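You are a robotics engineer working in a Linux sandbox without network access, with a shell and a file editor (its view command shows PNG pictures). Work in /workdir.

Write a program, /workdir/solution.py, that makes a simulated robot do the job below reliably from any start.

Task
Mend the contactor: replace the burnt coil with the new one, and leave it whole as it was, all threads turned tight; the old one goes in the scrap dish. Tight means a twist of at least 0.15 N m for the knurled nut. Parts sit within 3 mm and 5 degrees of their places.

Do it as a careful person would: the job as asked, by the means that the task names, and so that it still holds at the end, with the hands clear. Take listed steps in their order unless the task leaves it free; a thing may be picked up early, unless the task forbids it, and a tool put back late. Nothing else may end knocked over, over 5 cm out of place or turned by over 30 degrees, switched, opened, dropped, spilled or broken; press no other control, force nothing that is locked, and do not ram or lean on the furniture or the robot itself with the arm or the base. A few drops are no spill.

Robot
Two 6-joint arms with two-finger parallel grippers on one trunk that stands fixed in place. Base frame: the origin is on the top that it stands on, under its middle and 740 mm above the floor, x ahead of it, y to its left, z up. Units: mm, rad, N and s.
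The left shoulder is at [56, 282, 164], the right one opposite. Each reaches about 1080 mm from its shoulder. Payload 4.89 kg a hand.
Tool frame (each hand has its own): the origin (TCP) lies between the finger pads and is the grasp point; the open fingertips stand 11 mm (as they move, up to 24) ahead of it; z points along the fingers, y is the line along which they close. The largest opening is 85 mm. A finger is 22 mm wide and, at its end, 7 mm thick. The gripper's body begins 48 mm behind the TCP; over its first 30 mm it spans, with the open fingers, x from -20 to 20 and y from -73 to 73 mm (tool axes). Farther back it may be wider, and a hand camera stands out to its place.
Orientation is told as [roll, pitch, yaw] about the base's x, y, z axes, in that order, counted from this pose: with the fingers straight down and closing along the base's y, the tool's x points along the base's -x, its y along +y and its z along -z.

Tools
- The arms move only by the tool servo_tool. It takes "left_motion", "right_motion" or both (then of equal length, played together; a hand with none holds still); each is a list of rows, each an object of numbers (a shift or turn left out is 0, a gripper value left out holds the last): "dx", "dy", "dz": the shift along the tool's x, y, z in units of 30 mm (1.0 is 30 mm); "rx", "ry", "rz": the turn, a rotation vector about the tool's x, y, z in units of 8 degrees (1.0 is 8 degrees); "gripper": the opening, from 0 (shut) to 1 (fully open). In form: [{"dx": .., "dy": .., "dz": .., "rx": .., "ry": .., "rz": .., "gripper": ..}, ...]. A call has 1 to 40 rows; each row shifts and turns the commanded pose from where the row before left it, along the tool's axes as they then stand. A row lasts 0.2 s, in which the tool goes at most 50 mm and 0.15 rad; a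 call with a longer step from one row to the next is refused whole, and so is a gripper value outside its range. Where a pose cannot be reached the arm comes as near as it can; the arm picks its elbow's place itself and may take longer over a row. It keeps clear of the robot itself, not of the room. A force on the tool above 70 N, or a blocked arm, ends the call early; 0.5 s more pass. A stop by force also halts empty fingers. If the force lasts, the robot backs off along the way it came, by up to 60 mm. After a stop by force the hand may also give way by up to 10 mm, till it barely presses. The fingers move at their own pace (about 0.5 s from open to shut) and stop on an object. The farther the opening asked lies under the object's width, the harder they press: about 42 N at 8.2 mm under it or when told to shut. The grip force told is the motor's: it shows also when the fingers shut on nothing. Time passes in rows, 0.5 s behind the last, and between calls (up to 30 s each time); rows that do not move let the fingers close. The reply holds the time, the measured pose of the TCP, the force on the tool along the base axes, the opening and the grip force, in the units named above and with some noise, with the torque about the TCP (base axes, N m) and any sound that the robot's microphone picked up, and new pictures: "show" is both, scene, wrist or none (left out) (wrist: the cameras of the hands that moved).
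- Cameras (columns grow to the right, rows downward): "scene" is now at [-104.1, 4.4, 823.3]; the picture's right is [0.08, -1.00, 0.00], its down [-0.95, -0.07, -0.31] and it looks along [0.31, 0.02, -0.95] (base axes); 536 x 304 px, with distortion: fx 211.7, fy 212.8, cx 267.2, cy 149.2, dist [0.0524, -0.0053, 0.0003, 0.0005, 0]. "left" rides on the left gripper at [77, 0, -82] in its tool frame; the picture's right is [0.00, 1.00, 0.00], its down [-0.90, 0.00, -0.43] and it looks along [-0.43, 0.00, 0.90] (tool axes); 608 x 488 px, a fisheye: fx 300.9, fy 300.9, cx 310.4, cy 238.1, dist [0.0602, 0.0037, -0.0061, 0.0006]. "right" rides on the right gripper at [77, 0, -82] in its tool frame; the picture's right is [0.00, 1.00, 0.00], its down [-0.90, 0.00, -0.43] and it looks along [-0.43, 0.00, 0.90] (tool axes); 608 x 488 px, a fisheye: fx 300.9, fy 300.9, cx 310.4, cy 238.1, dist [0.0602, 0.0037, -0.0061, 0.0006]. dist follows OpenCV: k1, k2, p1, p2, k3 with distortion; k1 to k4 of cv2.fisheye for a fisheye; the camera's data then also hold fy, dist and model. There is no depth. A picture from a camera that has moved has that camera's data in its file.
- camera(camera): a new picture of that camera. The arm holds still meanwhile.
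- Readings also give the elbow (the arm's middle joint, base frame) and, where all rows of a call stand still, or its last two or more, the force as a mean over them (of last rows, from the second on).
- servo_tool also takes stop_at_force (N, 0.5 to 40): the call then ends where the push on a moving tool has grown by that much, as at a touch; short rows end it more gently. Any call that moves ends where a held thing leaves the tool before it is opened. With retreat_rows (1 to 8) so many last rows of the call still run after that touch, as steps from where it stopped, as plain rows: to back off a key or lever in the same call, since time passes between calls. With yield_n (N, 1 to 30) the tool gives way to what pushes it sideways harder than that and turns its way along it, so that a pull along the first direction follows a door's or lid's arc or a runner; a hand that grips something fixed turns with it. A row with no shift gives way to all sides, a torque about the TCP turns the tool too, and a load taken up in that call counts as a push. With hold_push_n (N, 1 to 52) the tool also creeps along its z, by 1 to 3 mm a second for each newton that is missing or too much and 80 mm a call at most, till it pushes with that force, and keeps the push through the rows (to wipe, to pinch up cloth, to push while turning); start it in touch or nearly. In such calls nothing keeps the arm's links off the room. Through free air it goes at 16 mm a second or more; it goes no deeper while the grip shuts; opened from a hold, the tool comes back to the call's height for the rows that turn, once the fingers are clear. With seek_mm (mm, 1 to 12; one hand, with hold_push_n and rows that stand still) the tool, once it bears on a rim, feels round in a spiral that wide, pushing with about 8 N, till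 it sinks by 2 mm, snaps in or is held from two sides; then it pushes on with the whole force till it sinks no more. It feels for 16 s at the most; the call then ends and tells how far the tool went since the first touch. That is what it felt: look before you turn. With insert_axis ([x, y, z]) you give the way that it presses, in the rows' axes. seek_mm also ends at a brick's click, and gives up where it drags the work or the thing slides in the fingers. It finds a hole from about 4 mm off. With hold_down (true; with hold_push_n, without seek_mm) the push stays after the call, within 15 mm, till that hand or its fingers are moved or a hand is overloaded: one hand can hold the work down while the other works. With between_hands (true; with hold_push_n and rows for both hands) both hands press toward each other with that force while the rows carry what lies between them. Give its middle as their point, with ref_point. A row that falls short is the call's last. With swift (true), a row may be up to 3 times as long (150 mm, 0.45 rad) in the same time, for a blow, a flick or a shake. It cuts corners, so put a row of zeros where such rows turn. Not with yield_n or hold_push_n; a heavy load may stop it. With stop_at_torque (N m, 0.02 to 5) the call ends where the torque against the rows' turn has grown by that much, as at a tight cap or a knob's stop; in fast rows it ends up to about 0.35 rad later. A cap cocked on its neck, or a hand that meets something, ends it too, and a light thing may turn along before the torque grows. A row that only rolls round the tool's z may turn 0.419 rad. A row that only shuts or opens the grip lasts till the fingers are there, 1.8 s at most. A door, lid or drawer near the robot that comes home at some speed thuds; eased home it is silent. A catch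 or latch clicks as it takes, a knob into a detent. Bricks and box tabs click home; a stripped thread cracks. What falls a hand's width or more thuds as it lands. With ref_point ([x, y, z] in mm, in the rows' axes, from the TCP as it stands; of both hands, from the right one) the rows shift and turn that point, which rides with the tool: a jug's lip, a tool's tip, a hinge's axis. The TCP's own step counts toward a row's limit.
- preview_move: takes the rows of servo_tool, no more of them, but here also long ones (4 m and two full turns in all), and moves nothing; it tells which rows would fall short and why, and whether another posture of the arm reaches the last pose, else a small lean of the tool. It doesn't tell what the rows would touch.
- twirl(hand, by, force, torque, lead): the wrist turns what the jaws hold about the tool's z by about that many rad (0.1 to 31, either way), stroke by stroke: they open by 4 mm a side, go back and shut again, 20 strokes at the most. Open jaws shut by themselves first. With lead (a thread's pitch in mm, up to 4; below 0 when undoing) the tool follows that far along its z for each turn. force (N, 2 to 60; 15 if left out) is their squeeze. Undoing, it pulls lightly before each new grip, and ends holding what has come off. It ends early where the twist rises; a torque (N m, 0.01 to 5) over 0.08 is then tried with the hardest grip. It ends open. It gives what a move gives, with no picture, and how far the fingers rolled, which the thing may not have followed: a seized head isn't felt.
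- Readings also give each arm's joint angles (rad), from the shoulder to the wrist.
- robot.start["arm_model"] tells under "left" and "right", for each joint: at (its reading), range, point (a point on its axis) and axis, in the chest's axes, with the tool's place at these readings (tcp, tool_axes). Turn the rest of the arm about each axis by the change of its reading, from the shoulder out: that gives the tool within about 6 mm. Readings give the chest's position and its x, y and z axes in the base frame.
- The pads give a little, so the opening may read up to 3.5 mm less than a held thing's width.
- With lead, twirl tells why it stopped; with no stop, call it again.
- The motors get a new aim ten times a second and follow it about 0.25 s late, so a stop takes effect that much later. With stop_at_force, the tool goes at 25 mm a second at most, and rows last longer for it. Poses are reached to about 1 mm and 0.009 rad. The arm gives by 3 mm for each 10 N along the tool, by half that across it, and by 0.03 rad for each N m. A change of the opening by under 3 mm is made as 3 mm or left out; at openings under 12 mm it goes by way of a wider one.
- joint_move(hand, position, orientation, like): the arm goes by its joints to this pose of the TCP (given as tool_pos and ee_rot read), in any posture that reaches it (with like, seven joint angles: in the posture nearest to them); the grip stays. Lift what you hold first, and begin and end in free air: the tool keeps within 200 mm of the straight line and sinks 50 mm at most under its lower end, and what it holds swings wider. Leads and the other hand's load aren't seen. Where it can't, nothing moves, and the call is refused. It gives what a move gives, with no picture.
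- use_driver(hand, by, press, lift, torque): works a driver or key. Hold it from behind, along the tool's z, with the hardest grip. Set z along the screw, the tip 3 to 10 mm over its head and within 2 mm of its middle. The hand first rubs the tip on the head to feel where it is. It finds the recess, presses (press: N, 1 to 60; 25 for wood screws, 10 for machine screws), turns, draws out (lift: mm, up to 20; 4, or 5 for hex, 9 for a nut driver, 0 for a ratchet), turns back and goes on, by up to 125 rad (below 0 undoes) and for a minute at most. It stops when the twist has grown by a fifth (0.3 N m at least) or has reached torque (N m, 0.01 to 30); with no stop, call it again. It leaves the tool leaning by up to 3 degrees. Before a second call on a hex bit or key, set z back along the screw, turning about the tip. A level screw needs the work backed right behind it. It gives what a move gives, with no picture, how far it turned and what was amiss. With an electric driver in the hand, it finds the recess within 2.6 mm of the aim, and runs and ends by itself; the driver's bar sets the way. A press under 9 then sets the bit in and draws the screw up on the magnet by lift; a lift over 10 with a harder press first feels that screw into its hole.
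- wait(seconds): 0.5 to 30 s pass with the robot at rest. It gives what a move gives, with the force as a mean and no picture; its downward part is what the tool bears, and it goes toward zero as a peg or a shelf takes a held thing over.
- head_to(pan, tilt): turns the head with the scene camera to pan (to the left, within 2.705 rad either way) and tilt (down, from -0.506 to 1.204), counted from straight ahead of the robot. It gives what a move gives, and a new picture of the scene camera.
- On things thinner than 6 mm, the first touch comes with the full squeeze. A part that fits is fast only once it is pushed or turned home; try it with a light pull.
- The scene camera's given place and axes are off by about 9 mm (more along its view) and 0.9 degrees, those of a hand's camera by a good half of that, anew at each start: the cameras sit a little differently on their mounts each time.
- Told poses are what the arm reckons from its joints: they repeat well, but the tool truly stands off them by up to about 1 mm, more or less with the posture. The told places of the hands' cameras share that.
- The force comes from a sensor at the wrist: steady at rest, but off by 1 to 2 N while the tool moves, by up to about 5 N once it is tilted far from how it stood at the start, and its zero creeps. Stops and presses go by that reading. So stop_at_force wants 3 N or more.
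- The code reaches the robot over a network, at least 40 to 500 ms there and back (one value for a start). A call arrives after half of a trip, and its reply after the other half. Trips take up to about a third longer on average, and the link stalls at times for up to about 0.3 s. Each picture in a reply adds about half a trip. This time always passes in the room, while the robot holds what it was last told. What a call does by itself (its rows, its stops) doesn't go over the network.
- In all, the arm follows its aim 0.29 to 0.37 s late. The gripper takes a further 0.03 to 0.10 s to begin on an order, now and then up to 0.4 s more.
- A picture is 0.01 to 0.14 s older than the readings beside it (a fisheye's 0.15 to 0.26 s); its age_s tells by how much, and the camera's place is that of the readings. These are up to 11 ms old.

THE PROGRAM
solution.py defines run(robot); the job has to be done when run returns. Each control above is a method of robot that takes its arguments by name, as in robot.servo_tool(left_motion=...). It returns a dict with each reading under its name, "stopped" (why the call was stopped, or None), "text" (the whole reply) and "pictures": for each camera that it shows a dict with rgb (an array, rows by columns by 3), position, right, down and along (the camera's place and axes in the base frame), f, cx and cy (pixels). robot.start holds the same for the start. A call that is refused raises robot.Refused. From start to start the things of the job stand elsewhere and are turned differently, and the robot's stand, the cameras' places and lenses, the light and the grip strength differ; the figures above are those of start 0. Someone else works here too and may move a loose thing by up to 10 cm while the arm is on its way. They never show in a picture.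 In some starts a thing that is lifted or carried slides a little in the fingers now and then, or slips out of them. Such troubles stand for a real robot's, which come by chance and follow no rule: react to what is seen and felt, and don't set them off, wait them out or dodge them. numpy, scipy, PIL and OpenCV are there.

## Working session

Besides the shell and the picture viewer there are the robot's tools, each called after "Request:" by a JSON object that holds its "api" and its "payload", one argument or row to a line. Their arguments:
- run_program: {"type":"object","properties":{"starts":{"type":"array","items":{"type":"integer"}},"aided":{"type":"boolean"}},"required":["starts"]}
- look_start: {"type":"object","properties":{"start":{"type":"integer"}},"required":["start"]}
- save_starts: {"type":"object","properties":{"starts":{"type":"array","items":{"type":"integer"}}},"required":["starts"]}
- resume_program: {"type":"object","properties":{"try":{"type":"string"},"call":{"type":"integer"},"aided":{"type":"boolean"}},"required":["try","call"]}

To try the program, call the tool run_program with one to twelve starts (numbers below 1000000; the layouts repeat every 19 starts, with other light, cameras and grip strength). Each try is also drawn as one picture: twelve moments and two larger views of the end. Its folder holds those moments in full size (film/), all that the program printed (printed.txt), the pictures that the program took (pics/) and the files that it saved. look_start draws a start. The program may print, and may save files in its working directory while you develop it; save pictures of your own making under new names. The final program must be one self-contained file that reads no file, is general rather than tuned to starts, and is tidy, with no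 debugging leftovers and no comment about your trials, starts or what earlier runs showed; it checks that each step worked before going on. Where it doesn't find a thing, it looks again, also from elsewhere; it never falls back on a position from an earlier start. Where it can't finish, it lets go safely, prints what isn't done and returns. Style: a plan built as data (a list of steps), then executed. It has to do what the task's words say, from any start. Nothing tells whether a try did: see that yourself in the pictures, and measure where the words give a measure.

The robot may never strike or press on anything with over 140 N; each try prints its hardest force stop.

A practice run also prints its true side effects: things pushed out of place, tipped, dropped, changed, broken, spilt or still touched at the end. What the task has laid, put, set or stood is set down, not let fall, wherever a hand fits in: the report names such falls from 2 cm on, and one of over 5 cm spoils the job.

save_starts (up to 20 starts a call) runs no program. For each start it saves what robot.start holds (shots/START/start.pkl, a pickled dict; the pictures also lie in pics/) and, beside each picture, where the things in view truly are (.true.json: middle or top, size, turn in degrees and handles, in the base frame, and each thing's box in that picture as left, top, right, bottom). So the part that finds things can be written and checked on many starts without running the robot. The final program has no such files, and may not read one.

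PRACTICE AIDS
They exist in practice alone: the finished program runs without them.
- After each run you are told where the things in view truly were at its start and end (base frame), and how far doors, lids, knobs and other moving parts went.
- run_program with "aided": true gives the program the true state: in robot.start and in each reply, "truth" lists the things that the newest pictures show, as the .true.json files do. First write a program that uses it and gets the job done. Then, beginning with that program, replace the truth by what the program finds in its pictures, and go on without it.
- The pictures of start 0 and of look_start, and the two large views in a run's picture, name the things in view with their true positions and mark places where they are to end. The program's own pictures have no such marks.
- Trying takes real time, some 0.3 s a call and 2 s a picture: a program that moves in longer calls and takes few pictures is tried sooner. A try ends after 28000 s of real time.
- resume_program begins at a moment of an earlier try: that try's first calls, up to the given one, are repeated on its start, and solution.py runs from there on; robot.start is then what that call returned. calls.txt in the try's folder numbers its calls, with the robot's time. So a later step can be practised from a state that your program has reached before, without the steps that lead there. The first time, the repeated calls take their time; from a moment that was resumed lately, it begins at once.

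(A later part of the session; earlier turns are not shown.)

View /workdir/tmp/scenes0.png

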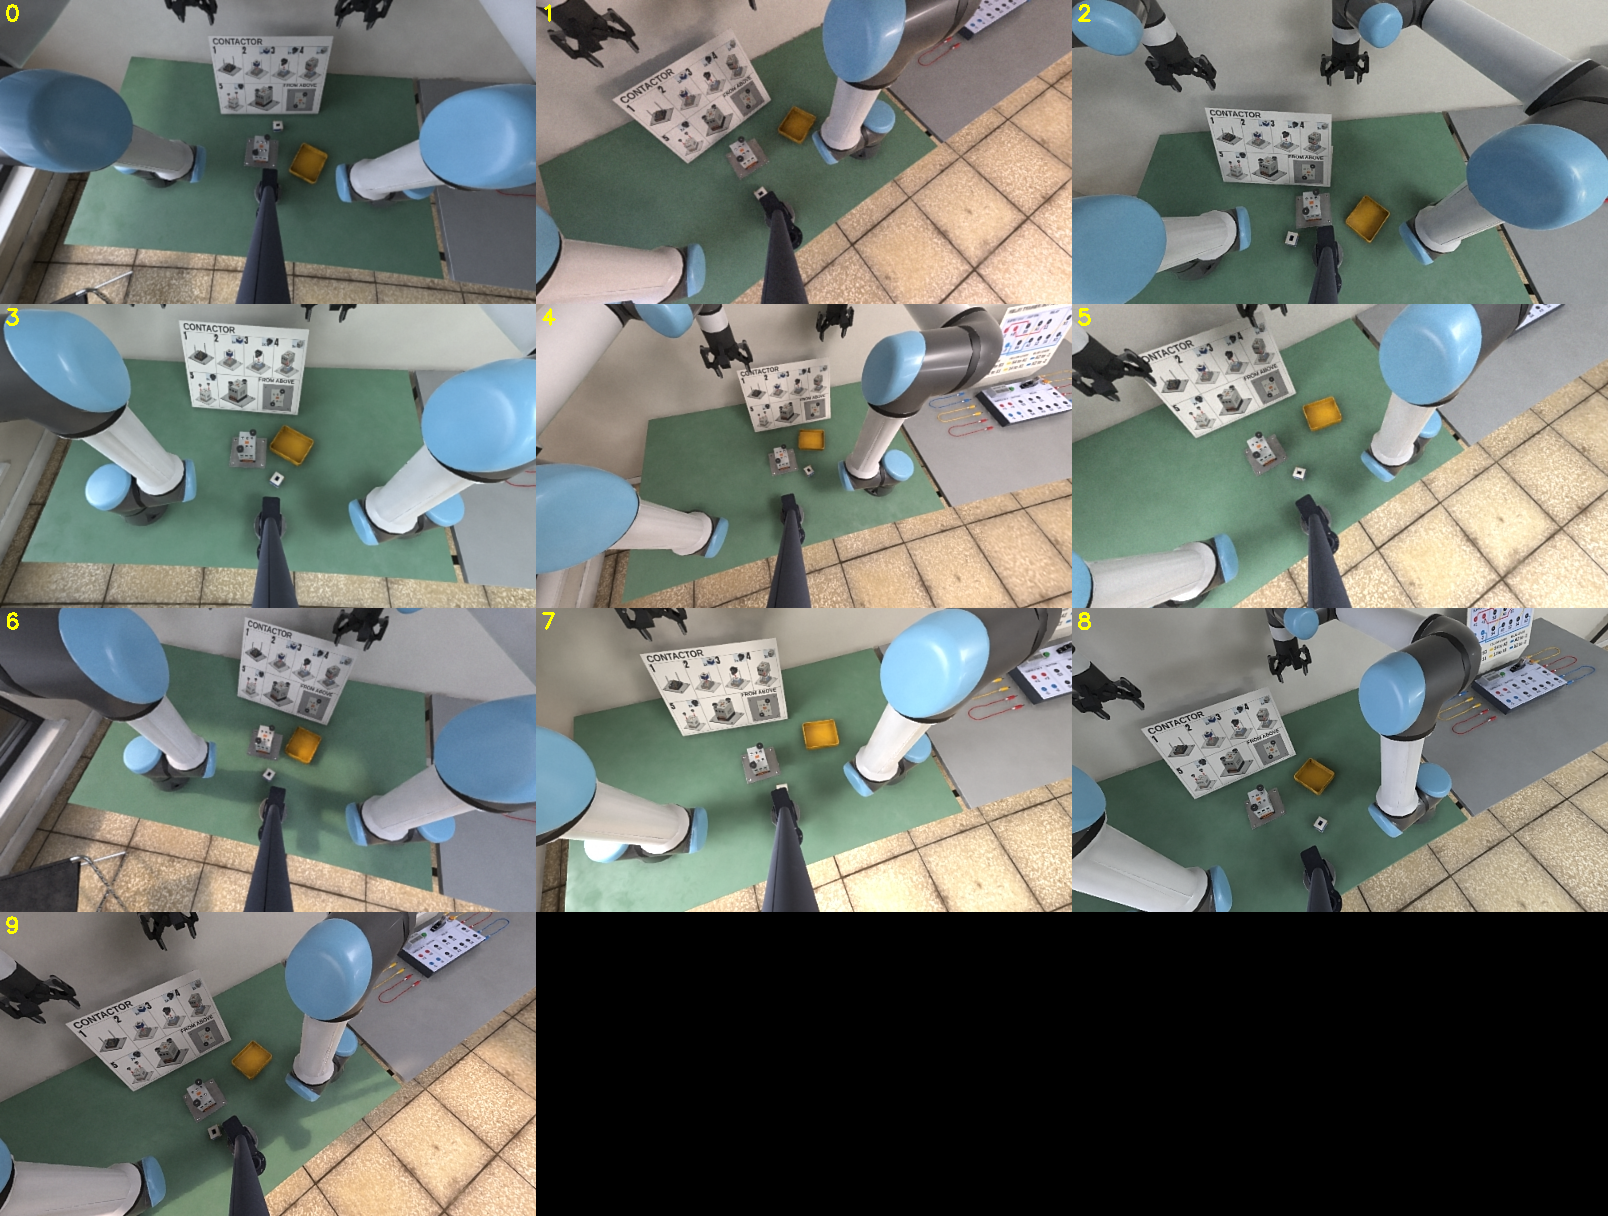

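View /workdir/tmp/scenes1.png

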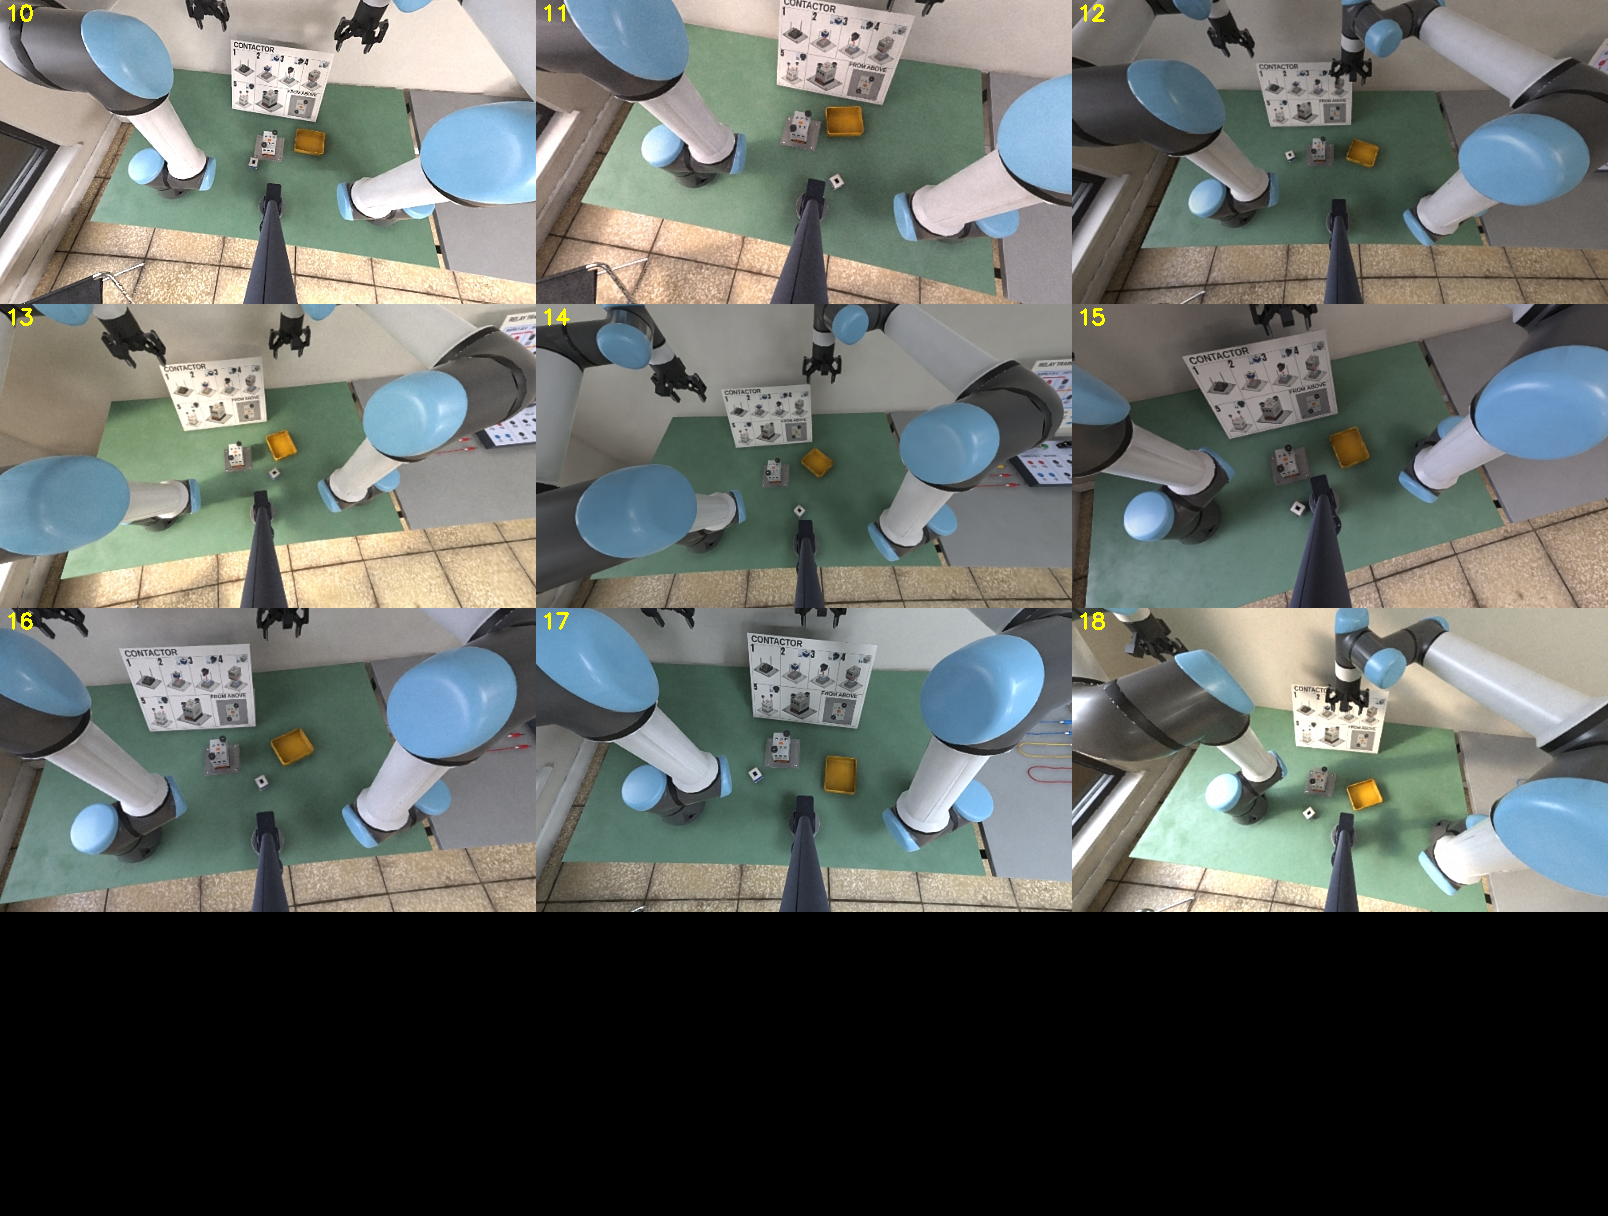

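```bash
cd /workdir; mkdir -p dev; cat > dev/base.py <<'EOF'
import numpy as np, cv2, pickle, time
from scipy.spatial.transform import Rotation as Rot
R0=np.diag([-1.,1,-1])
def rpy(r=0,p=0,y=0): return Rot.from_euler('xyz',[r,p,y]).as_matrix()@R0
def to_rpy(R): return Rot.from_matrix(R@R0).as_euler('xyz')
class Arm:
    def __init__(s,robot,hand):
        s.r=robot; s.h=hand; s.last=robot.start; s.n=0
    @property
    def p(s): return np.array(s.last[s.h+'_tool_pos'],float)
    @property
    def R(s): return rpy(*s.last[s.h+'_ee_rot'])
    def rows(s,p0,R0_,p1,R1,step=40,astep=0.14,g=None):
        rv=Rot.from_matrix(R0_.T@R1).as_rotvec()
        n=max(1,int(np.ceil(max(np.linalg.norm(p1-p0)/step,np.linalg.norm(rv)/astep))))
        out=[]
        for i in range(n):
            Ri=R0_@Rot.from_rotvec(rv*i/n).as_matrix()
            d=Ri.T@(p1-p0)/n/30; a=np.degrees(rv/n)/8
            row=dict(dx=d[0],dy=d[1],dz=d[2],rx=a[0],ry=a[1],rz=a[2])
            row={k:float(v) for k,v in row.items()}
            if g is not None: row['gripper']=g/85
            out.append(row)
        return out
    def servo(s,rows,**kw):
        s.last=s.r.servo_tool(**{s.h+'_motion':rows},**kw)
        return s.last
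    def go(s,p=None,R=None,step=40,g=None,**kw):
        p=s.p if p is None else np.array(p,float); R=s.R if R is None else R
        rows=s.rows(s.p,s.R,p,R,step,g=g)
        while rows:
            r=s.servo(rows[:40],**kw); rows=rows[40:]
            if r['stopped']: print('STOP',r['stopped']); break
        print('go',np.round(p,1),'->',s.p,s.last[s.h+'_ee_rot'],'F',s.last[s.h+'_wrist_force'],'w',s.last[s.h+'_width'],'t',s.last['time_s'])
        return r
    def grip(s,w):
        r=s.servo([{'gripper':w/85}]); print('grip',w,r[s.h+'_width'],r[s.h+'_finger_force'],s.p,r[s.h+'_wrist_force']); return r
    def pic(s,name):
        r=s.r.camera(camera=s.h); s.last=r
        pickle.dump(r,open(name+'.pkl','wb'))
        return r
    def cam_at(s,c,R):
        return s.go(np.array(c)-R@np.array([77,0,-82.]),R)
def truth(r,name): return [t for t in (r['truth']['things'] if isinstance(r['truth'],dict) else r['truth']) if t['name']==name]
EOF
cat > dev/e1.py <<'EOF'
def run(robot):
    print(robot.start['truth'])
    a=Arm(robot,'left')
    c=np.array(truth(robot.start,'contactor cover')[0]['centre'])
    l=np.array(truth(robot.start,'contactor leaflet')[0]['centre'])
    a.go([a.p[0],a.p[1],400])
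    a.go([c[0]-20,c[1]+60,380],rpy())
    print(a.last['text'])
    a.pic('top')
    R=rpy(0,-0.55,0)
    for i,dy in enumerate([130,40,-50,-130]):
        a.cam_at([l[0]-235,l[1]+dy,300],R); a.pic(f'leaf{i}')
    a.go([c[0],c[1],300],rpy())
    for i,yaw in enumerate([0,0.8,1.57,-0.8,-1.57]):
        a.go([c[0],c[1],150],rpy(0,0,yaw)); r=a.pic(f'c{i}')
        print(r['text'])
    print(r['truth'])
EOF
cat dev/base.py dev/e1.py > solution.py
```

```text
(no output)
```

Request:
{"api": "run_program", "payload": {
  "starts": [12],
  "aided": true
}}

```text
start 12: the program crashed; ended at 4 s after 3 calls; force stops 0; side effects: none; picture: runs/003_start12/film.png
truly, at the start (base frame, mm): new coil middle [296.0, 229.0, 14.0], turned -154.0 degrees; contactor cover middle [310.0, 90.0, 55.0], turned -90.0 degrees; knurled nut middle [279.0, 109.0, 95.0], turned -90.0 degrees; knurled nut middle [341.0, 71.0, 95.0], turned -90.0 degrees; con scrap top [311.0, -115.0, 4.0], turned -111.0 degrees; contactor leaflet middle [573.0, 148.0, 133.0], turned -88.0 degrees; scrap dish middle [311.0, -115.0, 14.0], turned -111.0 degrees
truly, at the end (base frame, mm): new coil middle [296.0, 229.0, 14.0], turned -154.0 degrees; contactor cover middle [310.0, 90.0, 55.0], turned -90.0 degrees; knurled nut middle [279.0, 109.0, 95.0], turned -90.0 degrees; knurled nut middle [341.0, 71.0, 95.0], turned -90.0 degrees; con scrap top [311.0, -115.0, 4.0], turned -111.0 degrees; contactor leaflet middle [573.0, 148.0, 133.0], turned -88.0 degrees; scrap dish middle [311.0, -115.0, 14.0], turned -111.0 degrees
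80.0, 62.0], 'yaw': -90.0, 'tilt': 0, 'foot_top_z': [24.0, 86.0]}, {'name': 'knurled nut', 'centre': [279.0, 109.0, 95.0], 'size': [24.0, 24.0, 18.0], 'yaw': -90.0, 'tilt': 0, 'foot_top_z': [86.0, 104.0]}, {'name': 'knurled nut', 'centre': [341.0, 71.0, 95.0], 'size': [24.0, 24.0, 18.0], 'yaw': -90.0, 'tilt': 0, 'foot_top_z': [86.0, 104.0]}, {'name': 'con scrap', 'top': [311.0, -115.0, 4.0], 'size': [124.0, 104.0], 'yaw': -111.0}, {'name': 'contactor leaflet', 'centre': [573.0, 148.0, 133.0], 'size': [420.0, 193.0, 265.0], 'yaw': -88.0, 'tilt': 0, 'foot_top_z': [0.0, 265.0]}, {'name': 'scrap dish', 'centre': [311.0, -115.0, 14.0], 'size': [130.0, 110.0, 28.0], 'yaw': -111.0, 'tilt': 0, 'foot_top_z': [0.0, 28.0]}]
go [601.3 398.1 400. ] -> [601.3 398.  400.2] [0.002, 0.0, 0.0] F [-0.1, -0.2, -0.3] w 85.1 t 1.3
go [290. 150. 380.] -> [290.  150.6 380. ] [0.002, -0.002, 0.0] F [-0.1, 0.4, -0.1] w 85.1 t 4.1
time_s: 4.1
left_tool_pos: [290.0, 150.6, 380.0]
left_ee_rot: [0.002, -0.002, 0.0]
left_wrist_force: [-0.1, 0.4, -0.1]
left_torque: [-0.05, -0.02, 0.0]
left_width: 85.1
left_finger_force: 0.0
left_joint angles: [0.478, -0.382, 0.0, 1.791, 1.408, 1.574, 0.478]
left_elbow: [-83.9, 486.9, 558.0]
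right_tool_pos: [472.9, -43.2, 303.4]
right_ee_rot: [0.0, 0.0, 0.0]
right_wrist_force: [0.0, 0.2, -0.1]
right_torque: [-0.02, 0.0, -0.01]
right_width: 85.1
right_finger_force: 0.1
right_joint angles: [0.497, 0.124, 0.0, 1.55, 1.674, 1.571, 0.497]
right_elbow: [102.9, -389.0, 586.0]
left joints allow a turn about the tool's z of: [3.491, -2.443]
chest position: [0.0, -0.1, 164.1]
chest axes: [[1.0, 0.0, 0.0], [0.0, 1.0, 0.0], [0.0, 0.0, 1.0]]
head pan, tilt: [-0.009, 1.101]
Traceback (most recent call last):
  File "solution.py", line 56, in run
    a.cam_at([l[0]-235,l[1]+dy,300],R); a.pic(f'leaf{i}')
    ~~~~~~~~^^^^^^^^^^^^^^^^^^^^^^^^^^
  File "solution.py", line 43, in cam_at
    return s.go(np.array(c)-R@np.array([77,0,-82.]),R)
           ~~~~^^^^^^^^^^^^^^^^^^^^^^^^^^^^^^^^^^^^^^^
  File "solution.py", line 30, in go
    rows=s.rows(s.p,s.R,p,R,step,g=g)
                ^^^
  File "solution.py", line 10, in p
    def p(s): return np.array(s.last[s.h+'_tool_pos'],float)
                              ~~~~~~^^^^^^^^^^^^^^^^^
KeyError: 'left_tool_pos'
```

```bash
cd /workdir; sed -i 's/r=s.r.camera(camera=s.h); s.last=r/r=s.r.camera(camera=s.h); r["state"]={k:v for k,v in s.last.items() if k!="pictures"}/' dev/base.py; cat dev/base.py dev/e1.py > solution.py; ls -R runs/003_start12 | head -30
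```

```text
runs/003_start12:
calls.txt
film
film.png
pics
printed.txt
solution.py
top.pkl

runs/003_start12/film:
00_0s.png
01_0s.png
02_0s.png
03_0s.png
04_0s.png
05_0s.png
06_4s.png
07_4s.png
08_4s.png
09_4s.png
10_4s.png
11_4s.png

runs/003_start12/pics:
000_left.json
000_left.png
000_right.json
000_right.png
000_scene.json
000_scene.png
```

Request:
{"api": "run_program", "payload": {
  "starts": [12],
  "aided": true
}}

```text
start 12: the program ran to its end; ended at 24 s after 22 calls; force stops 0; side effects: none; picture: runs/004_start12/film.png
truly, at the start (base frame, mm): new coil middle [296.0, 229.0, 14.0], turned -154.0 degrees; contactor cover middle [310.0, 90.0, 55.0], turned -90.0 degrees; knurled nut middle [279.0, 109.0, 95.0], turned -90.0 degrees; knurled nut middle [341.0, 71.0, 95.0], turned -90.0 degrees; con scrap top [311.0, -115.0, 4.0], turned -111.0 degrees; contactor leaflet middle [573.0, 148.0, 133.0], turned -88.0 degrees; scrap dish middle [311.0, -115.0, 14.0], turned -111.0 degrees
truly, at the end (base frame, mm): new coil middle [296.0, 229.0, 14.0], turned -154.0 degrees; contactor cover middle [310.0, 90.0, 55.0], turned -90.0 degrees; knurled nut middle [279.0, 109.0, 95.0], turned -90.0 degrees; knurled nut middle [341.0, 71.0, 95.0], turned -90.0 degrees; con scrap top [311.0, -115.0, 4.0], turned -111.0 degrees; scrap dish middle [311.0, -115.0, 14.0], turned -111.0 degrees; contactor leaflet middle [573.0, 148.0, 133.0], turned -88.0 degrees
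, 1.791, 1.408, 1.574, 0.478]
left_elbow: [-83.9, 486.9, 558.0]
right_tool_pos: [472.9, -43.2, 303.4]
right_ee_rot: [0.0, 0.0, 0.0]
right_wrist_force: [-0.1, 0.1, -0.2]
right_torque: [-0.02, -0.02, -0.01]
right_width: 85.1
right_finger_force: 0.1
right_joint angles: [0.497, 0.124, 0.0, 1.55, 1.674, 1.571, 0.497]
right_elbow: [102.9, -389.0, 586.0]
left joints allow a turn about the tool's z of: [3.491, -2.443]
chest position: [0.0, -0.1, 164.1]
chest axes: [[1.0, 0.0, 0.0], [0.0, 1.0, 0.0], [0.0, 0.0, 1.0]]
head pan, tilt: [-0.009, 1.101]
go [446.5 278.  270.3] -> [446.7 278.4 270.3] [-0.003, -0.541, 0.005] F [0.1, 0.0, 1.0] w 85.1 t 6.1
go [446.5 188.  270.3] -> [446.  187.5 269.8] [0.0, -0.551, -0.004] F [0.1, 0.7, 0.5] w 85.1 t 7.5
go [446.5  98.  270.3] -> [447.2  97.7 270.4] [0.0, -0.551, -0.004] F [0.4, 0.1, 0.5] w 85.1 t 8.9
go [446.5  18.  270.3] -> [446.4  18.1 270.3] [0.002, -0.553, 0.005] F [0.3, 0.0, 0.9] w 85.1 t 10.1
go [310.  90. 300.] -> [309.9  91.1 300. ] [-0.004, -0.007, 0.0] F [0.1, 0.1, 0.1] w 85.1 t 11.7
go [310.  90. 150.] -> [309.5  90.5 149. ] [0.007, 0.007, 0.0] F [-0.6, 0.5, -0.1] w 85.1 t 13.2
taken
go [310.  90. 150.] -> [309.6  89.4 150.6] [-0.002, 0.003, 0.801] F [0.0, 0.0, 0.0] w 85.1 t 15.2
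taken
go [310.  90. 150.] -> [309.9  90.1 150.5] [-0.004, 0.004, 1.567] F [0.1, -0.2, 0.0] w 85.1 t 17.2
taken
go [310.  90. 150.] -> [310.6  90.  150.1] [-0.002, 0.002, -0.805] F [0.1, -0.1, 0.2] w 85.1 t 21.4
taken
go [310.  90. 150.] -> [309.6  90.1 150. ] [-0.003, 0.001, -1.566] F [0.1, -0.2, -0.1] w 85.1 t 23.4
taken
[{'name': 'new coil', 'centre': [296.0, 229.0, 14.0], 'size': [38.0, 46.0, 28.0], 'yaw': -154.0, 'tilt': 0, 'foot_top_z': [0.0, 28.0]}, {'name': 'contactor cover', 'centre': [310.0, 90.0, 55.0], 'size': [56.0, 80.0, 62.0], 'yaw': -90.0, 'tilt': 0, 'foot_top_z': [24.0, 86.0]}, {'name': 'knurled nut', 'centre': [279.0, 109.0, 95.0], 'size': [24.0, 24.0, 18.0], 'yaw': -90.0, 'tilt': 0, 'foot_top_z': [86.0, 104.0]}, {'name': 'knurled nut', 'centre': [341.0, 71.0, 95.0], 'size': [24.0, 24.0, 18.0], 'yaw': -90.0, 'tilt': 0, 'foot_top_z': [86.0, 104.0]}, {'name': 'con scrap', 'top': [311.0, -115.0, 4.0], 'size': [124.0, 104.0], 'yaw': -111.0}, {'name': 'scrap dish', 'centre': [311.0, -115.0, 14.0], 'size': [130.0, 110.0, 28.0], 'yaw': -111.0, 'tilt': 0, 'foot_top_z': [0.0, 28.0]}, {'name': 'contactor leaflet', 'centre': [573.0, 148.0, 133.0], 'size': [420.0, 193.0, 265.0], 'yaw': -88.0, 'tilt': 0, 'foot_top_z': [0.0, 265.0]}]
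```

```bash
cd /workdir; ls runs/004_start12 runs/004_start12/pics; cat > dev/util.py <<'EOF'
import pickle,cv2,numpy as np
def load(f,hand=None):
    r=pickle.load(open(f,'rb'))
    ps=r['pictures'] if 'pictures' in r else {'x':r}
    return ps[hand] if hand else list(ps.values())[0]
def project(p,X):
    X=np.asarray(X,float); M=np.array([p['right'],p['down'],p['along']])
    c=(X-p['position'])@M.T
    k=p['dist']
    if p['model']=='fisheye':
        r=np.hypot(c[...,0],c[...,1]); t=np.arctan2(r,c[...,2]); t2=t*t
        td=t*(1+t2*(k[0]+t2*(k[1]+t2*(k[2]+t2*k[3])))); s=td/np.maximum(r,1e-9)
        return np.stack([p['f']*c[...,0]*s+p['cx'],p['fy']*c[...,1]*s+p['cy']],-1)
    x=c[...,0]/c[...,2]; y=c[...,1]/c[...,2]; r2=x*x+y*y
    s=1+r2*(k[0]+r2*(k[1]+r2*k[4]))
    return np.stack([p['f']*(x*s+2*k[2]*x*y+k[3]*(r2+2*x*x))+p['cx'],p['fy']*(y*s+k[2]*(r2+2*y*y)+2*k[3]*x*y)+p['cy']],-1)
def plane(p,o,u,v,w,h,res=4):
    a=(np.arange(int(w*res))+.5)/res-w/2; b=(np.arange(int(h*res))+.5)/res-h/2
    X=np.asarray(o,float)+a[None,:,None]*np.asarray(u,float)+b[:,None,None]*np.asarray(v,float)
    q=project(p,X).astype(np.float32)
    return cv2.remap(p['rgb'],q[...,0],q[...,1],cv2.INTER_CUBIC)
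def top(p,c,z,w=120,h=120,res=4):
    return plane(p,[c[0],c[1],z],[0,-1,0],[-1,0,0],w,h,res)
def save(f,im): cv2.imwrite(f,im[:,:,::-1] if im.ndim==3 else im)
def grid(ims,n):
    ims=list(ims)
    while len(ims)%n: ims.append(ims[0]*0)
    return np.vstack([np.hstack(ims[i:i+n]) for i in range(0,len(ims),n)])
EOF
python3 -c "
import sys; sys.path.insert(0,'dev')
from util import *
ims=[cv2.resize(load(f'runs/004_start12/leaf{i}.pkl')['rgb'][::-1,::-1],None,fx=1.5,fy=1.5,interpolation=cv2.INTER_CUBIC) for i in range(4)]
save('tmp/a.png',grid(ims,2))
ims=[load(f'runs/004_start12/{i}.pkl')['rgb'][::-1,::-1] for i in ['top','c0','c1','c2','c3','c4']]
save('tmp/b.png',grid(ims,3))
"
```

```text
runs/004_start12:
c0.pkl
c1.pkl
c2.pkl
c3.pkl
c4.pkl
calls.txt
film
film.png
leaf0.pkl
leaf1.pkl
leaf2.pkl
leaf3.pkl
pics
printed.txt
solution.py
top.pkl

runs/004_start12/pics:
000_left.json
000_left.png
000_right.json
000_right.png
000_scene.json
000_scene.png
003_left.json
003_left.png
006_left.json
006_left.png
008_left.json
008_left.png
010_left.json
010_left.png
012_left.json
012_left.png
016_left.json
016_left.png
018_left.json
018_left.png
021_left.json
021_left.png
023_left.json
023_left.png
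026_left.json
026_left.png
```

View /workdir/tmp/a.png

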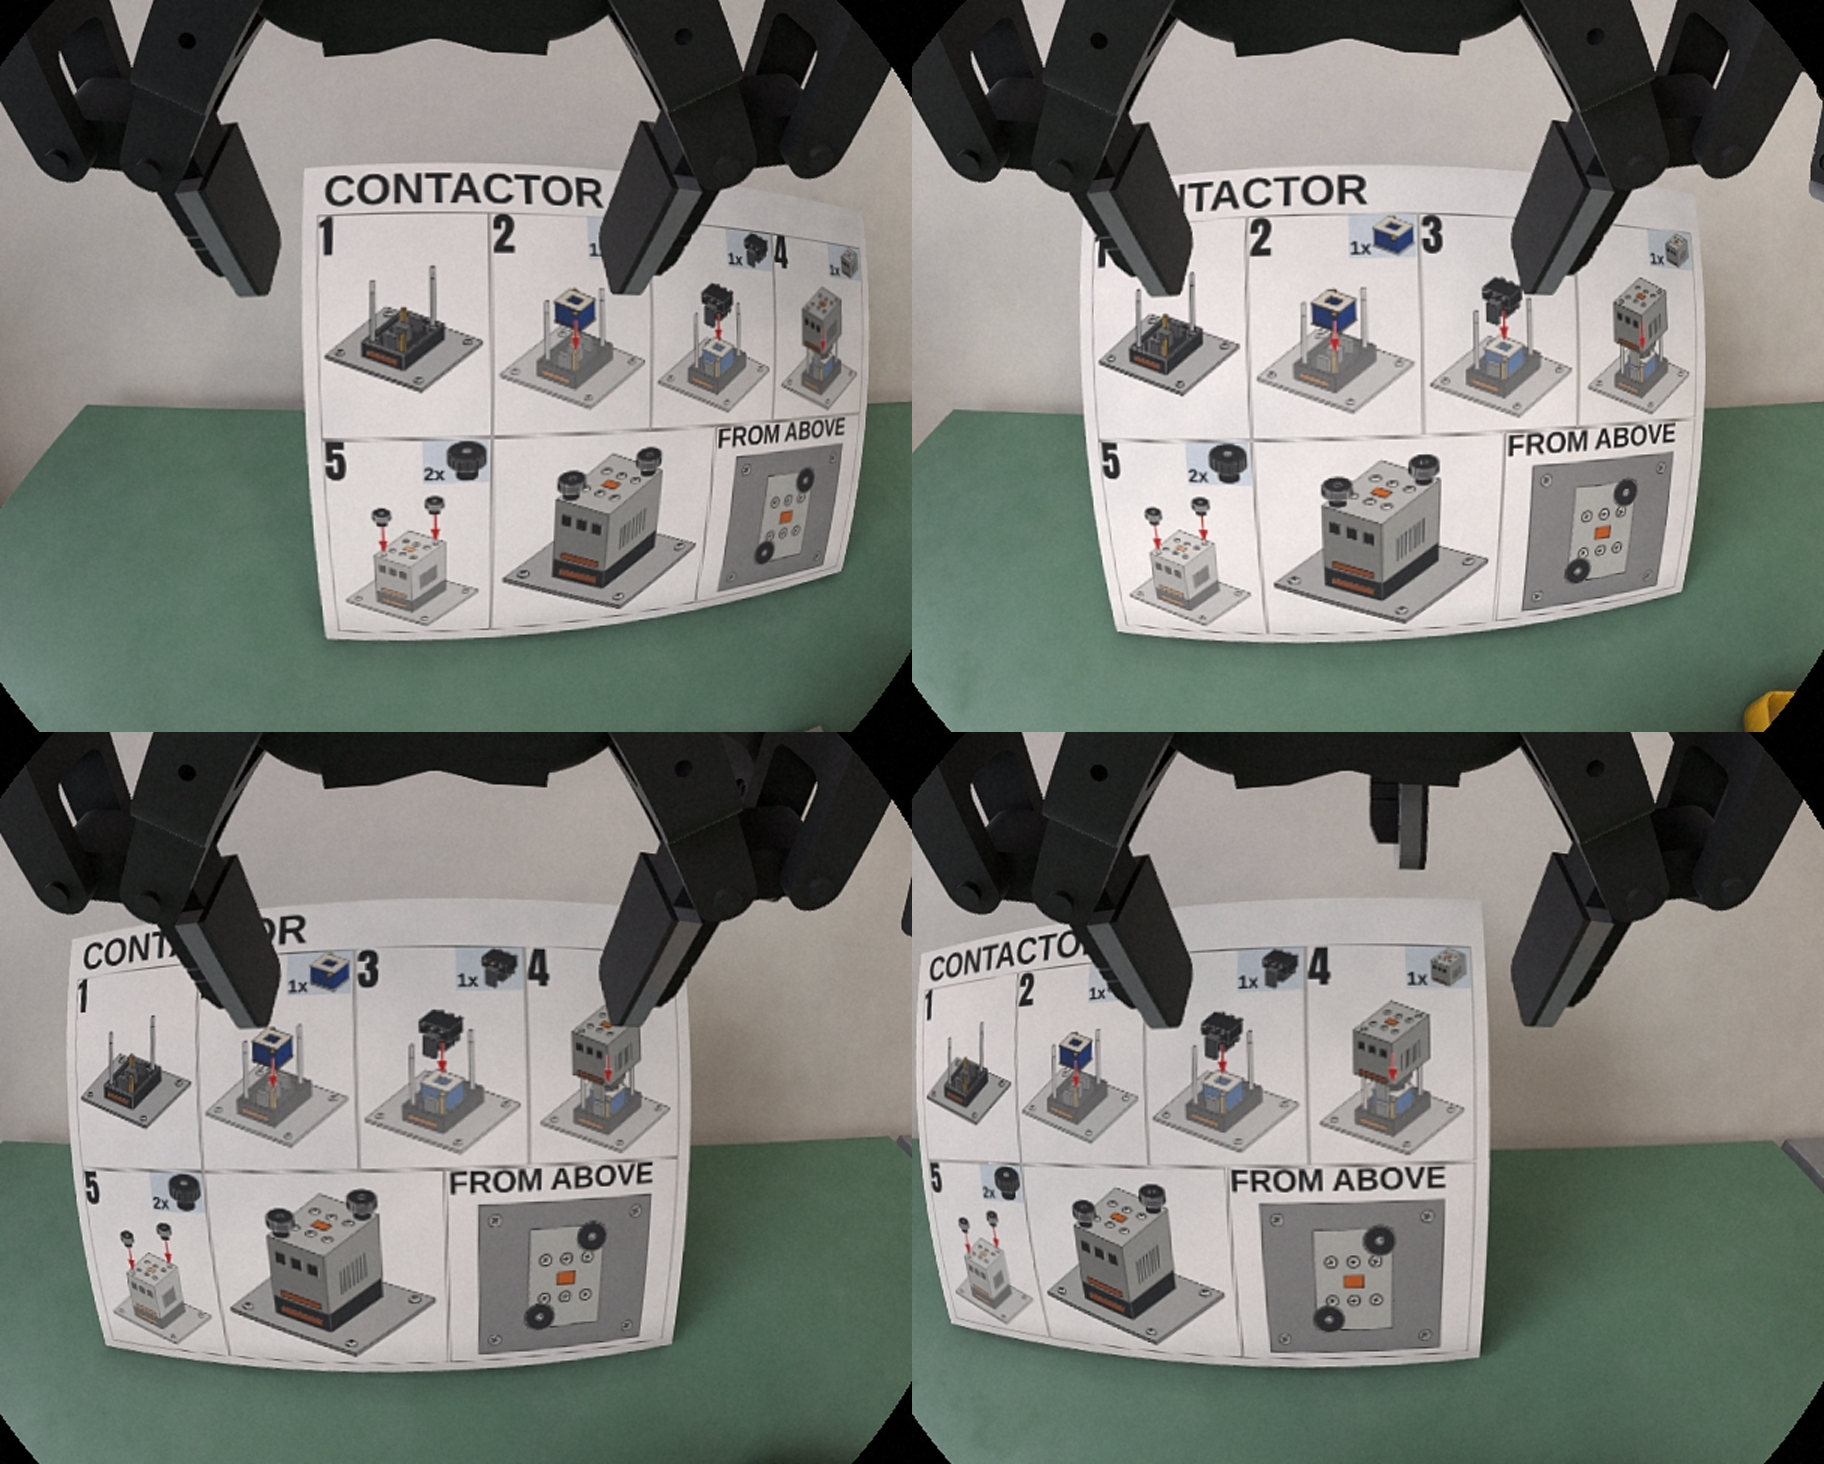

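View /workdir/tmp/b.png

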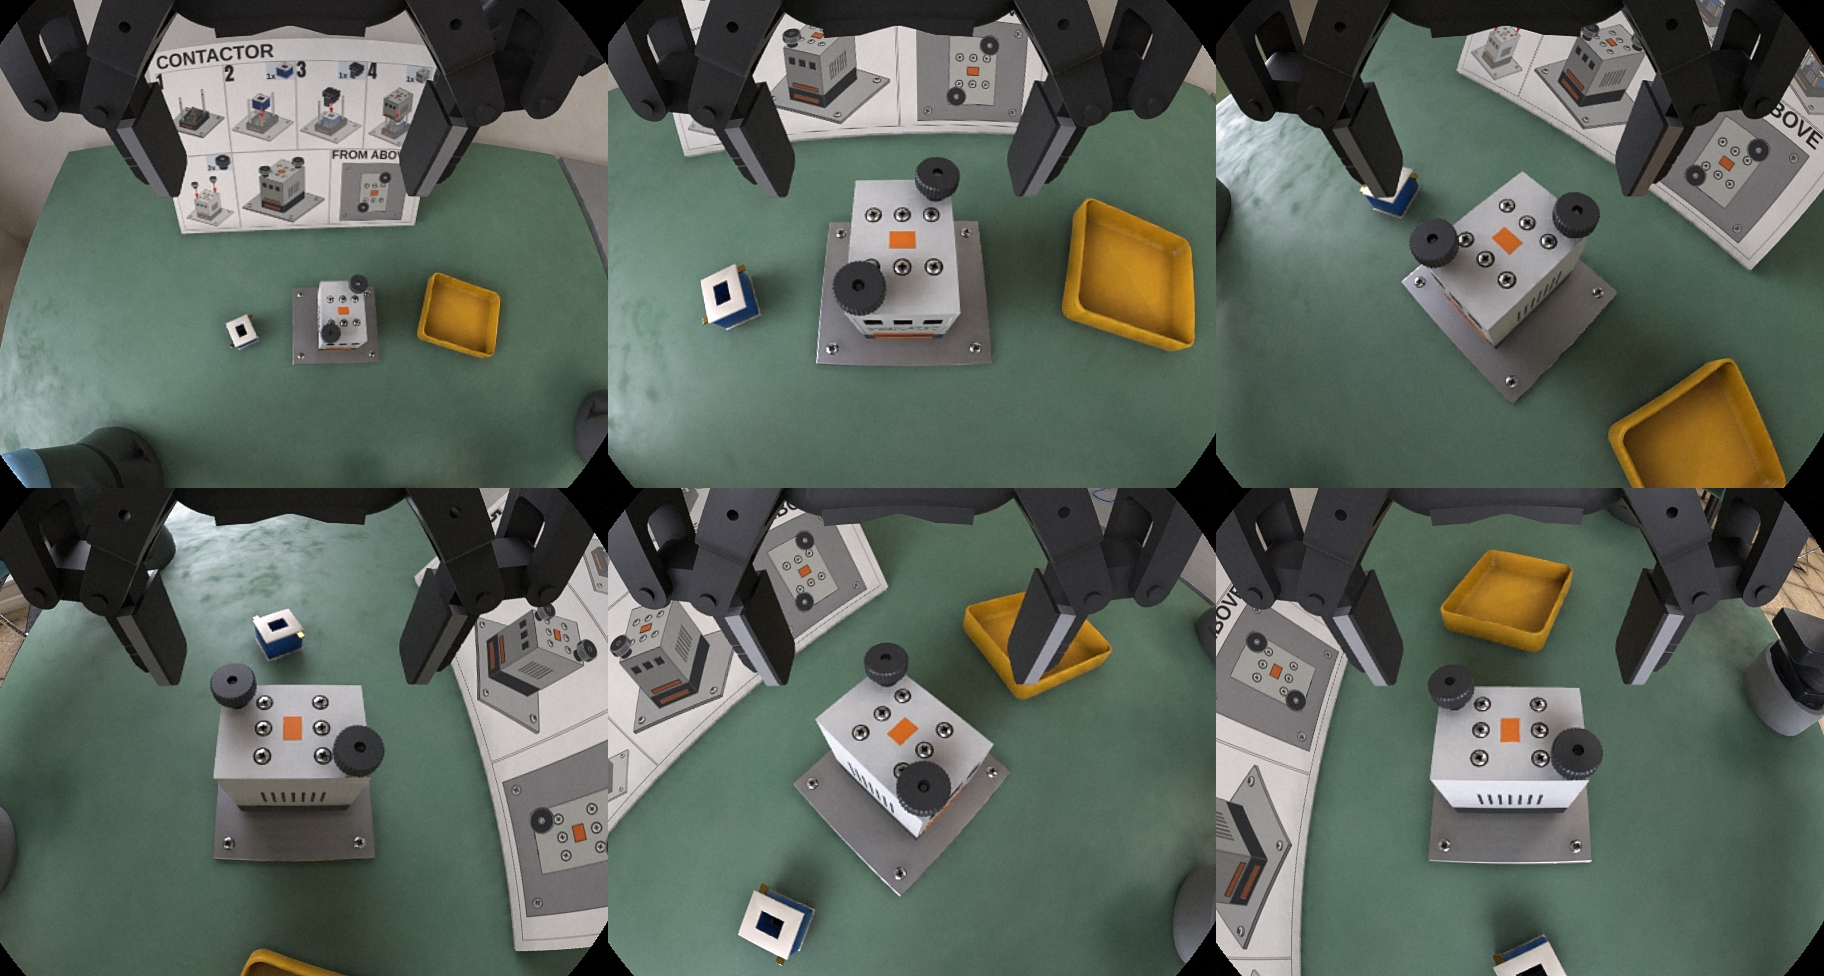

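View /workdir/runs/004_start12/film.png

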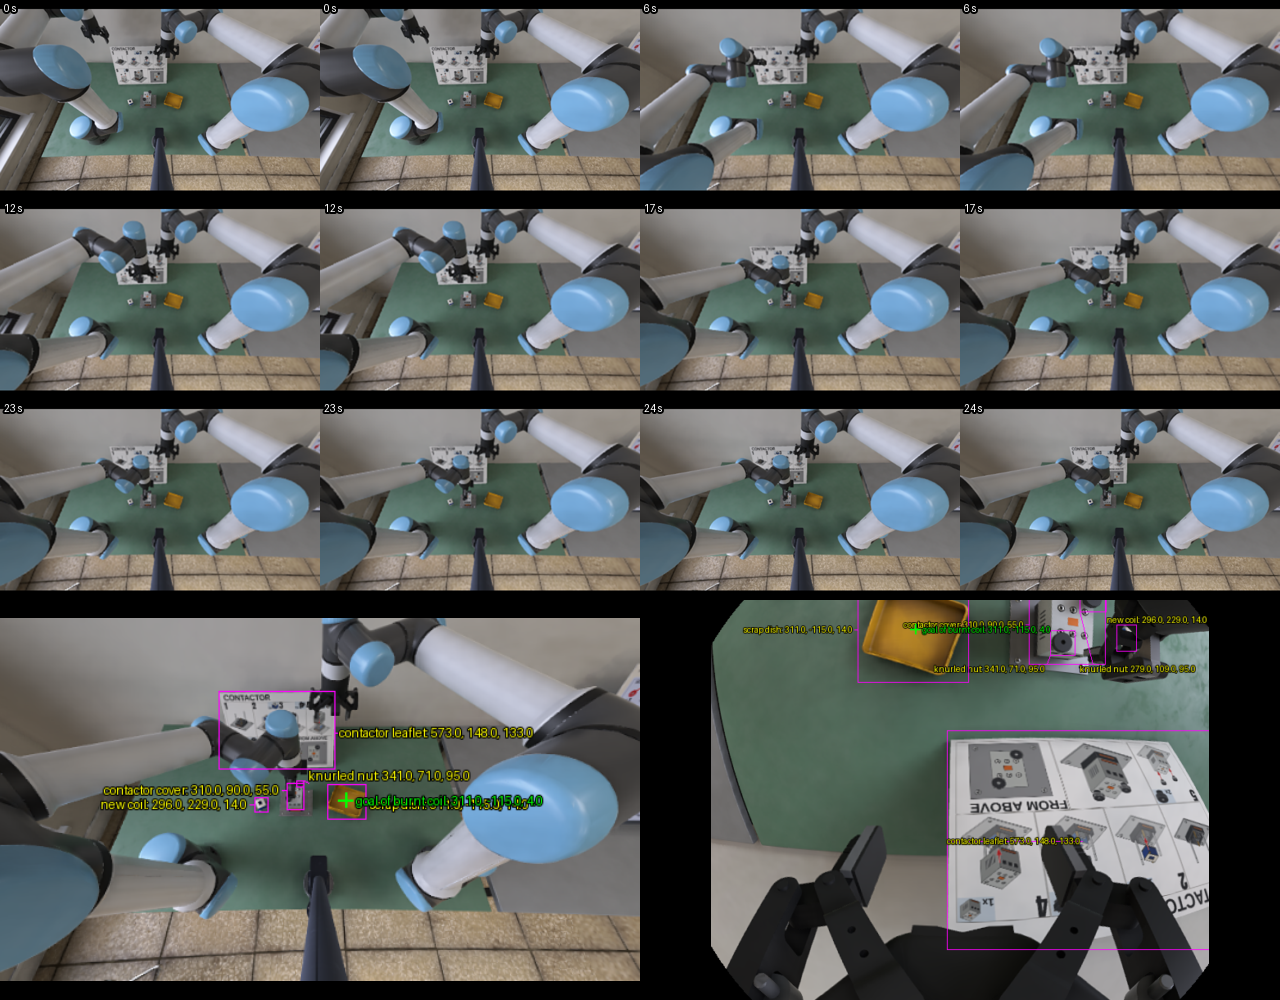

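```bash
cd /workdir; python3 -c "
import sys; sys.path.insert(0,'dev')
from util import *
f=lambda i,x,y:cv2.resize(load(f'runs/004_start12/leaf{i}.pkl')['rgb'][::-1,::-1][y:y+130,x:x+120],None,fx=5,fy=5,interpolation=cv2.INTER_CUBIC)
save('tmp/a.png',grid([f(0,210,150),f(1,220,150),f(2,240,155)],3))
"
```

```text
(no output)
```

View /workdir/tmp/a.png

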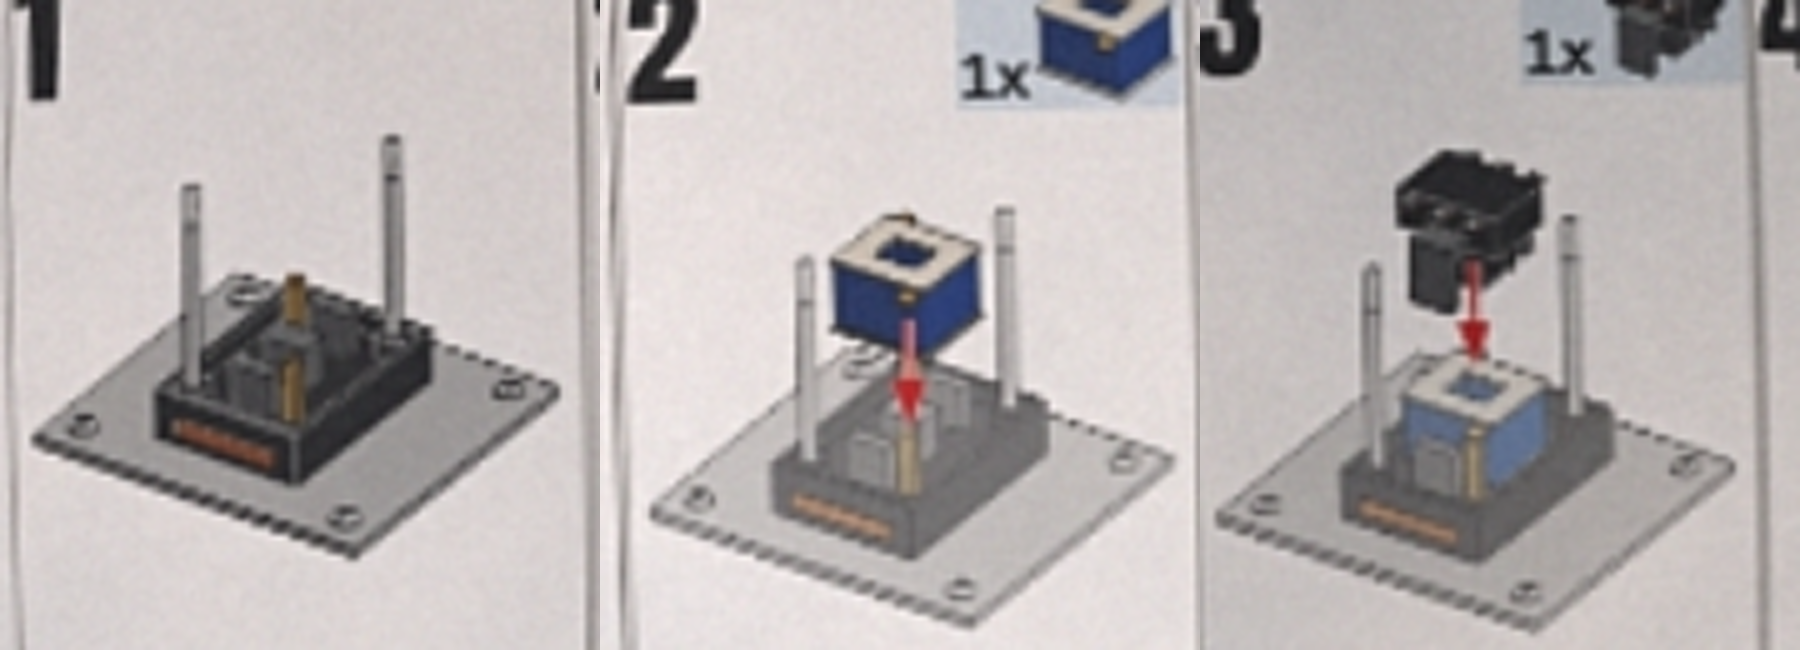

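```bash
cd /workdir; cat >> dev/base.py <<'EOF'
def brief(r,h='left'):
    skip=('right' if h=='left' else 'left','chest','head',h+'_elbow')
    print(' | '.join(l for l in r['text'].split('\n') if not l.startswith(skip)), '| stopped:',r['stopped'])
def tr(r):
    for t in r.get('truth',[]):
        if 'leaflet' not in t['name'] and 'scrap' not in t['name']: print('   ',t)
EOF
cat > dev/e2.py <<'EOF'
def run(robot):
    a=Arm(robot,'left')
    c=np.array(truth(robot.start,'contactor cover')[0]['centre'])
    n=c+[-31,19,0]
    a.go([a.p[0],a.p[1],400])
    a.go([c[0]-20,c[1]+60,380],rpy())
    a.go([n[0],n[1],160],rpy(),g=45)
    a.go([n[0],n[1],113],rpy()); a.go([n[0],n[1],113],rpy())
    a.pic('n0')
    for i in range(3):
        a.last=robot.twirl(hand='left',by=-6.28,force=30,lead=-1.0,torque=1.0)
        brief(a.last); r=a.pic(f'n{i+1}'); tr(r)
EOF
cat dev/base.py dev/e2.py > solution.py
```

```text
(no output)
```

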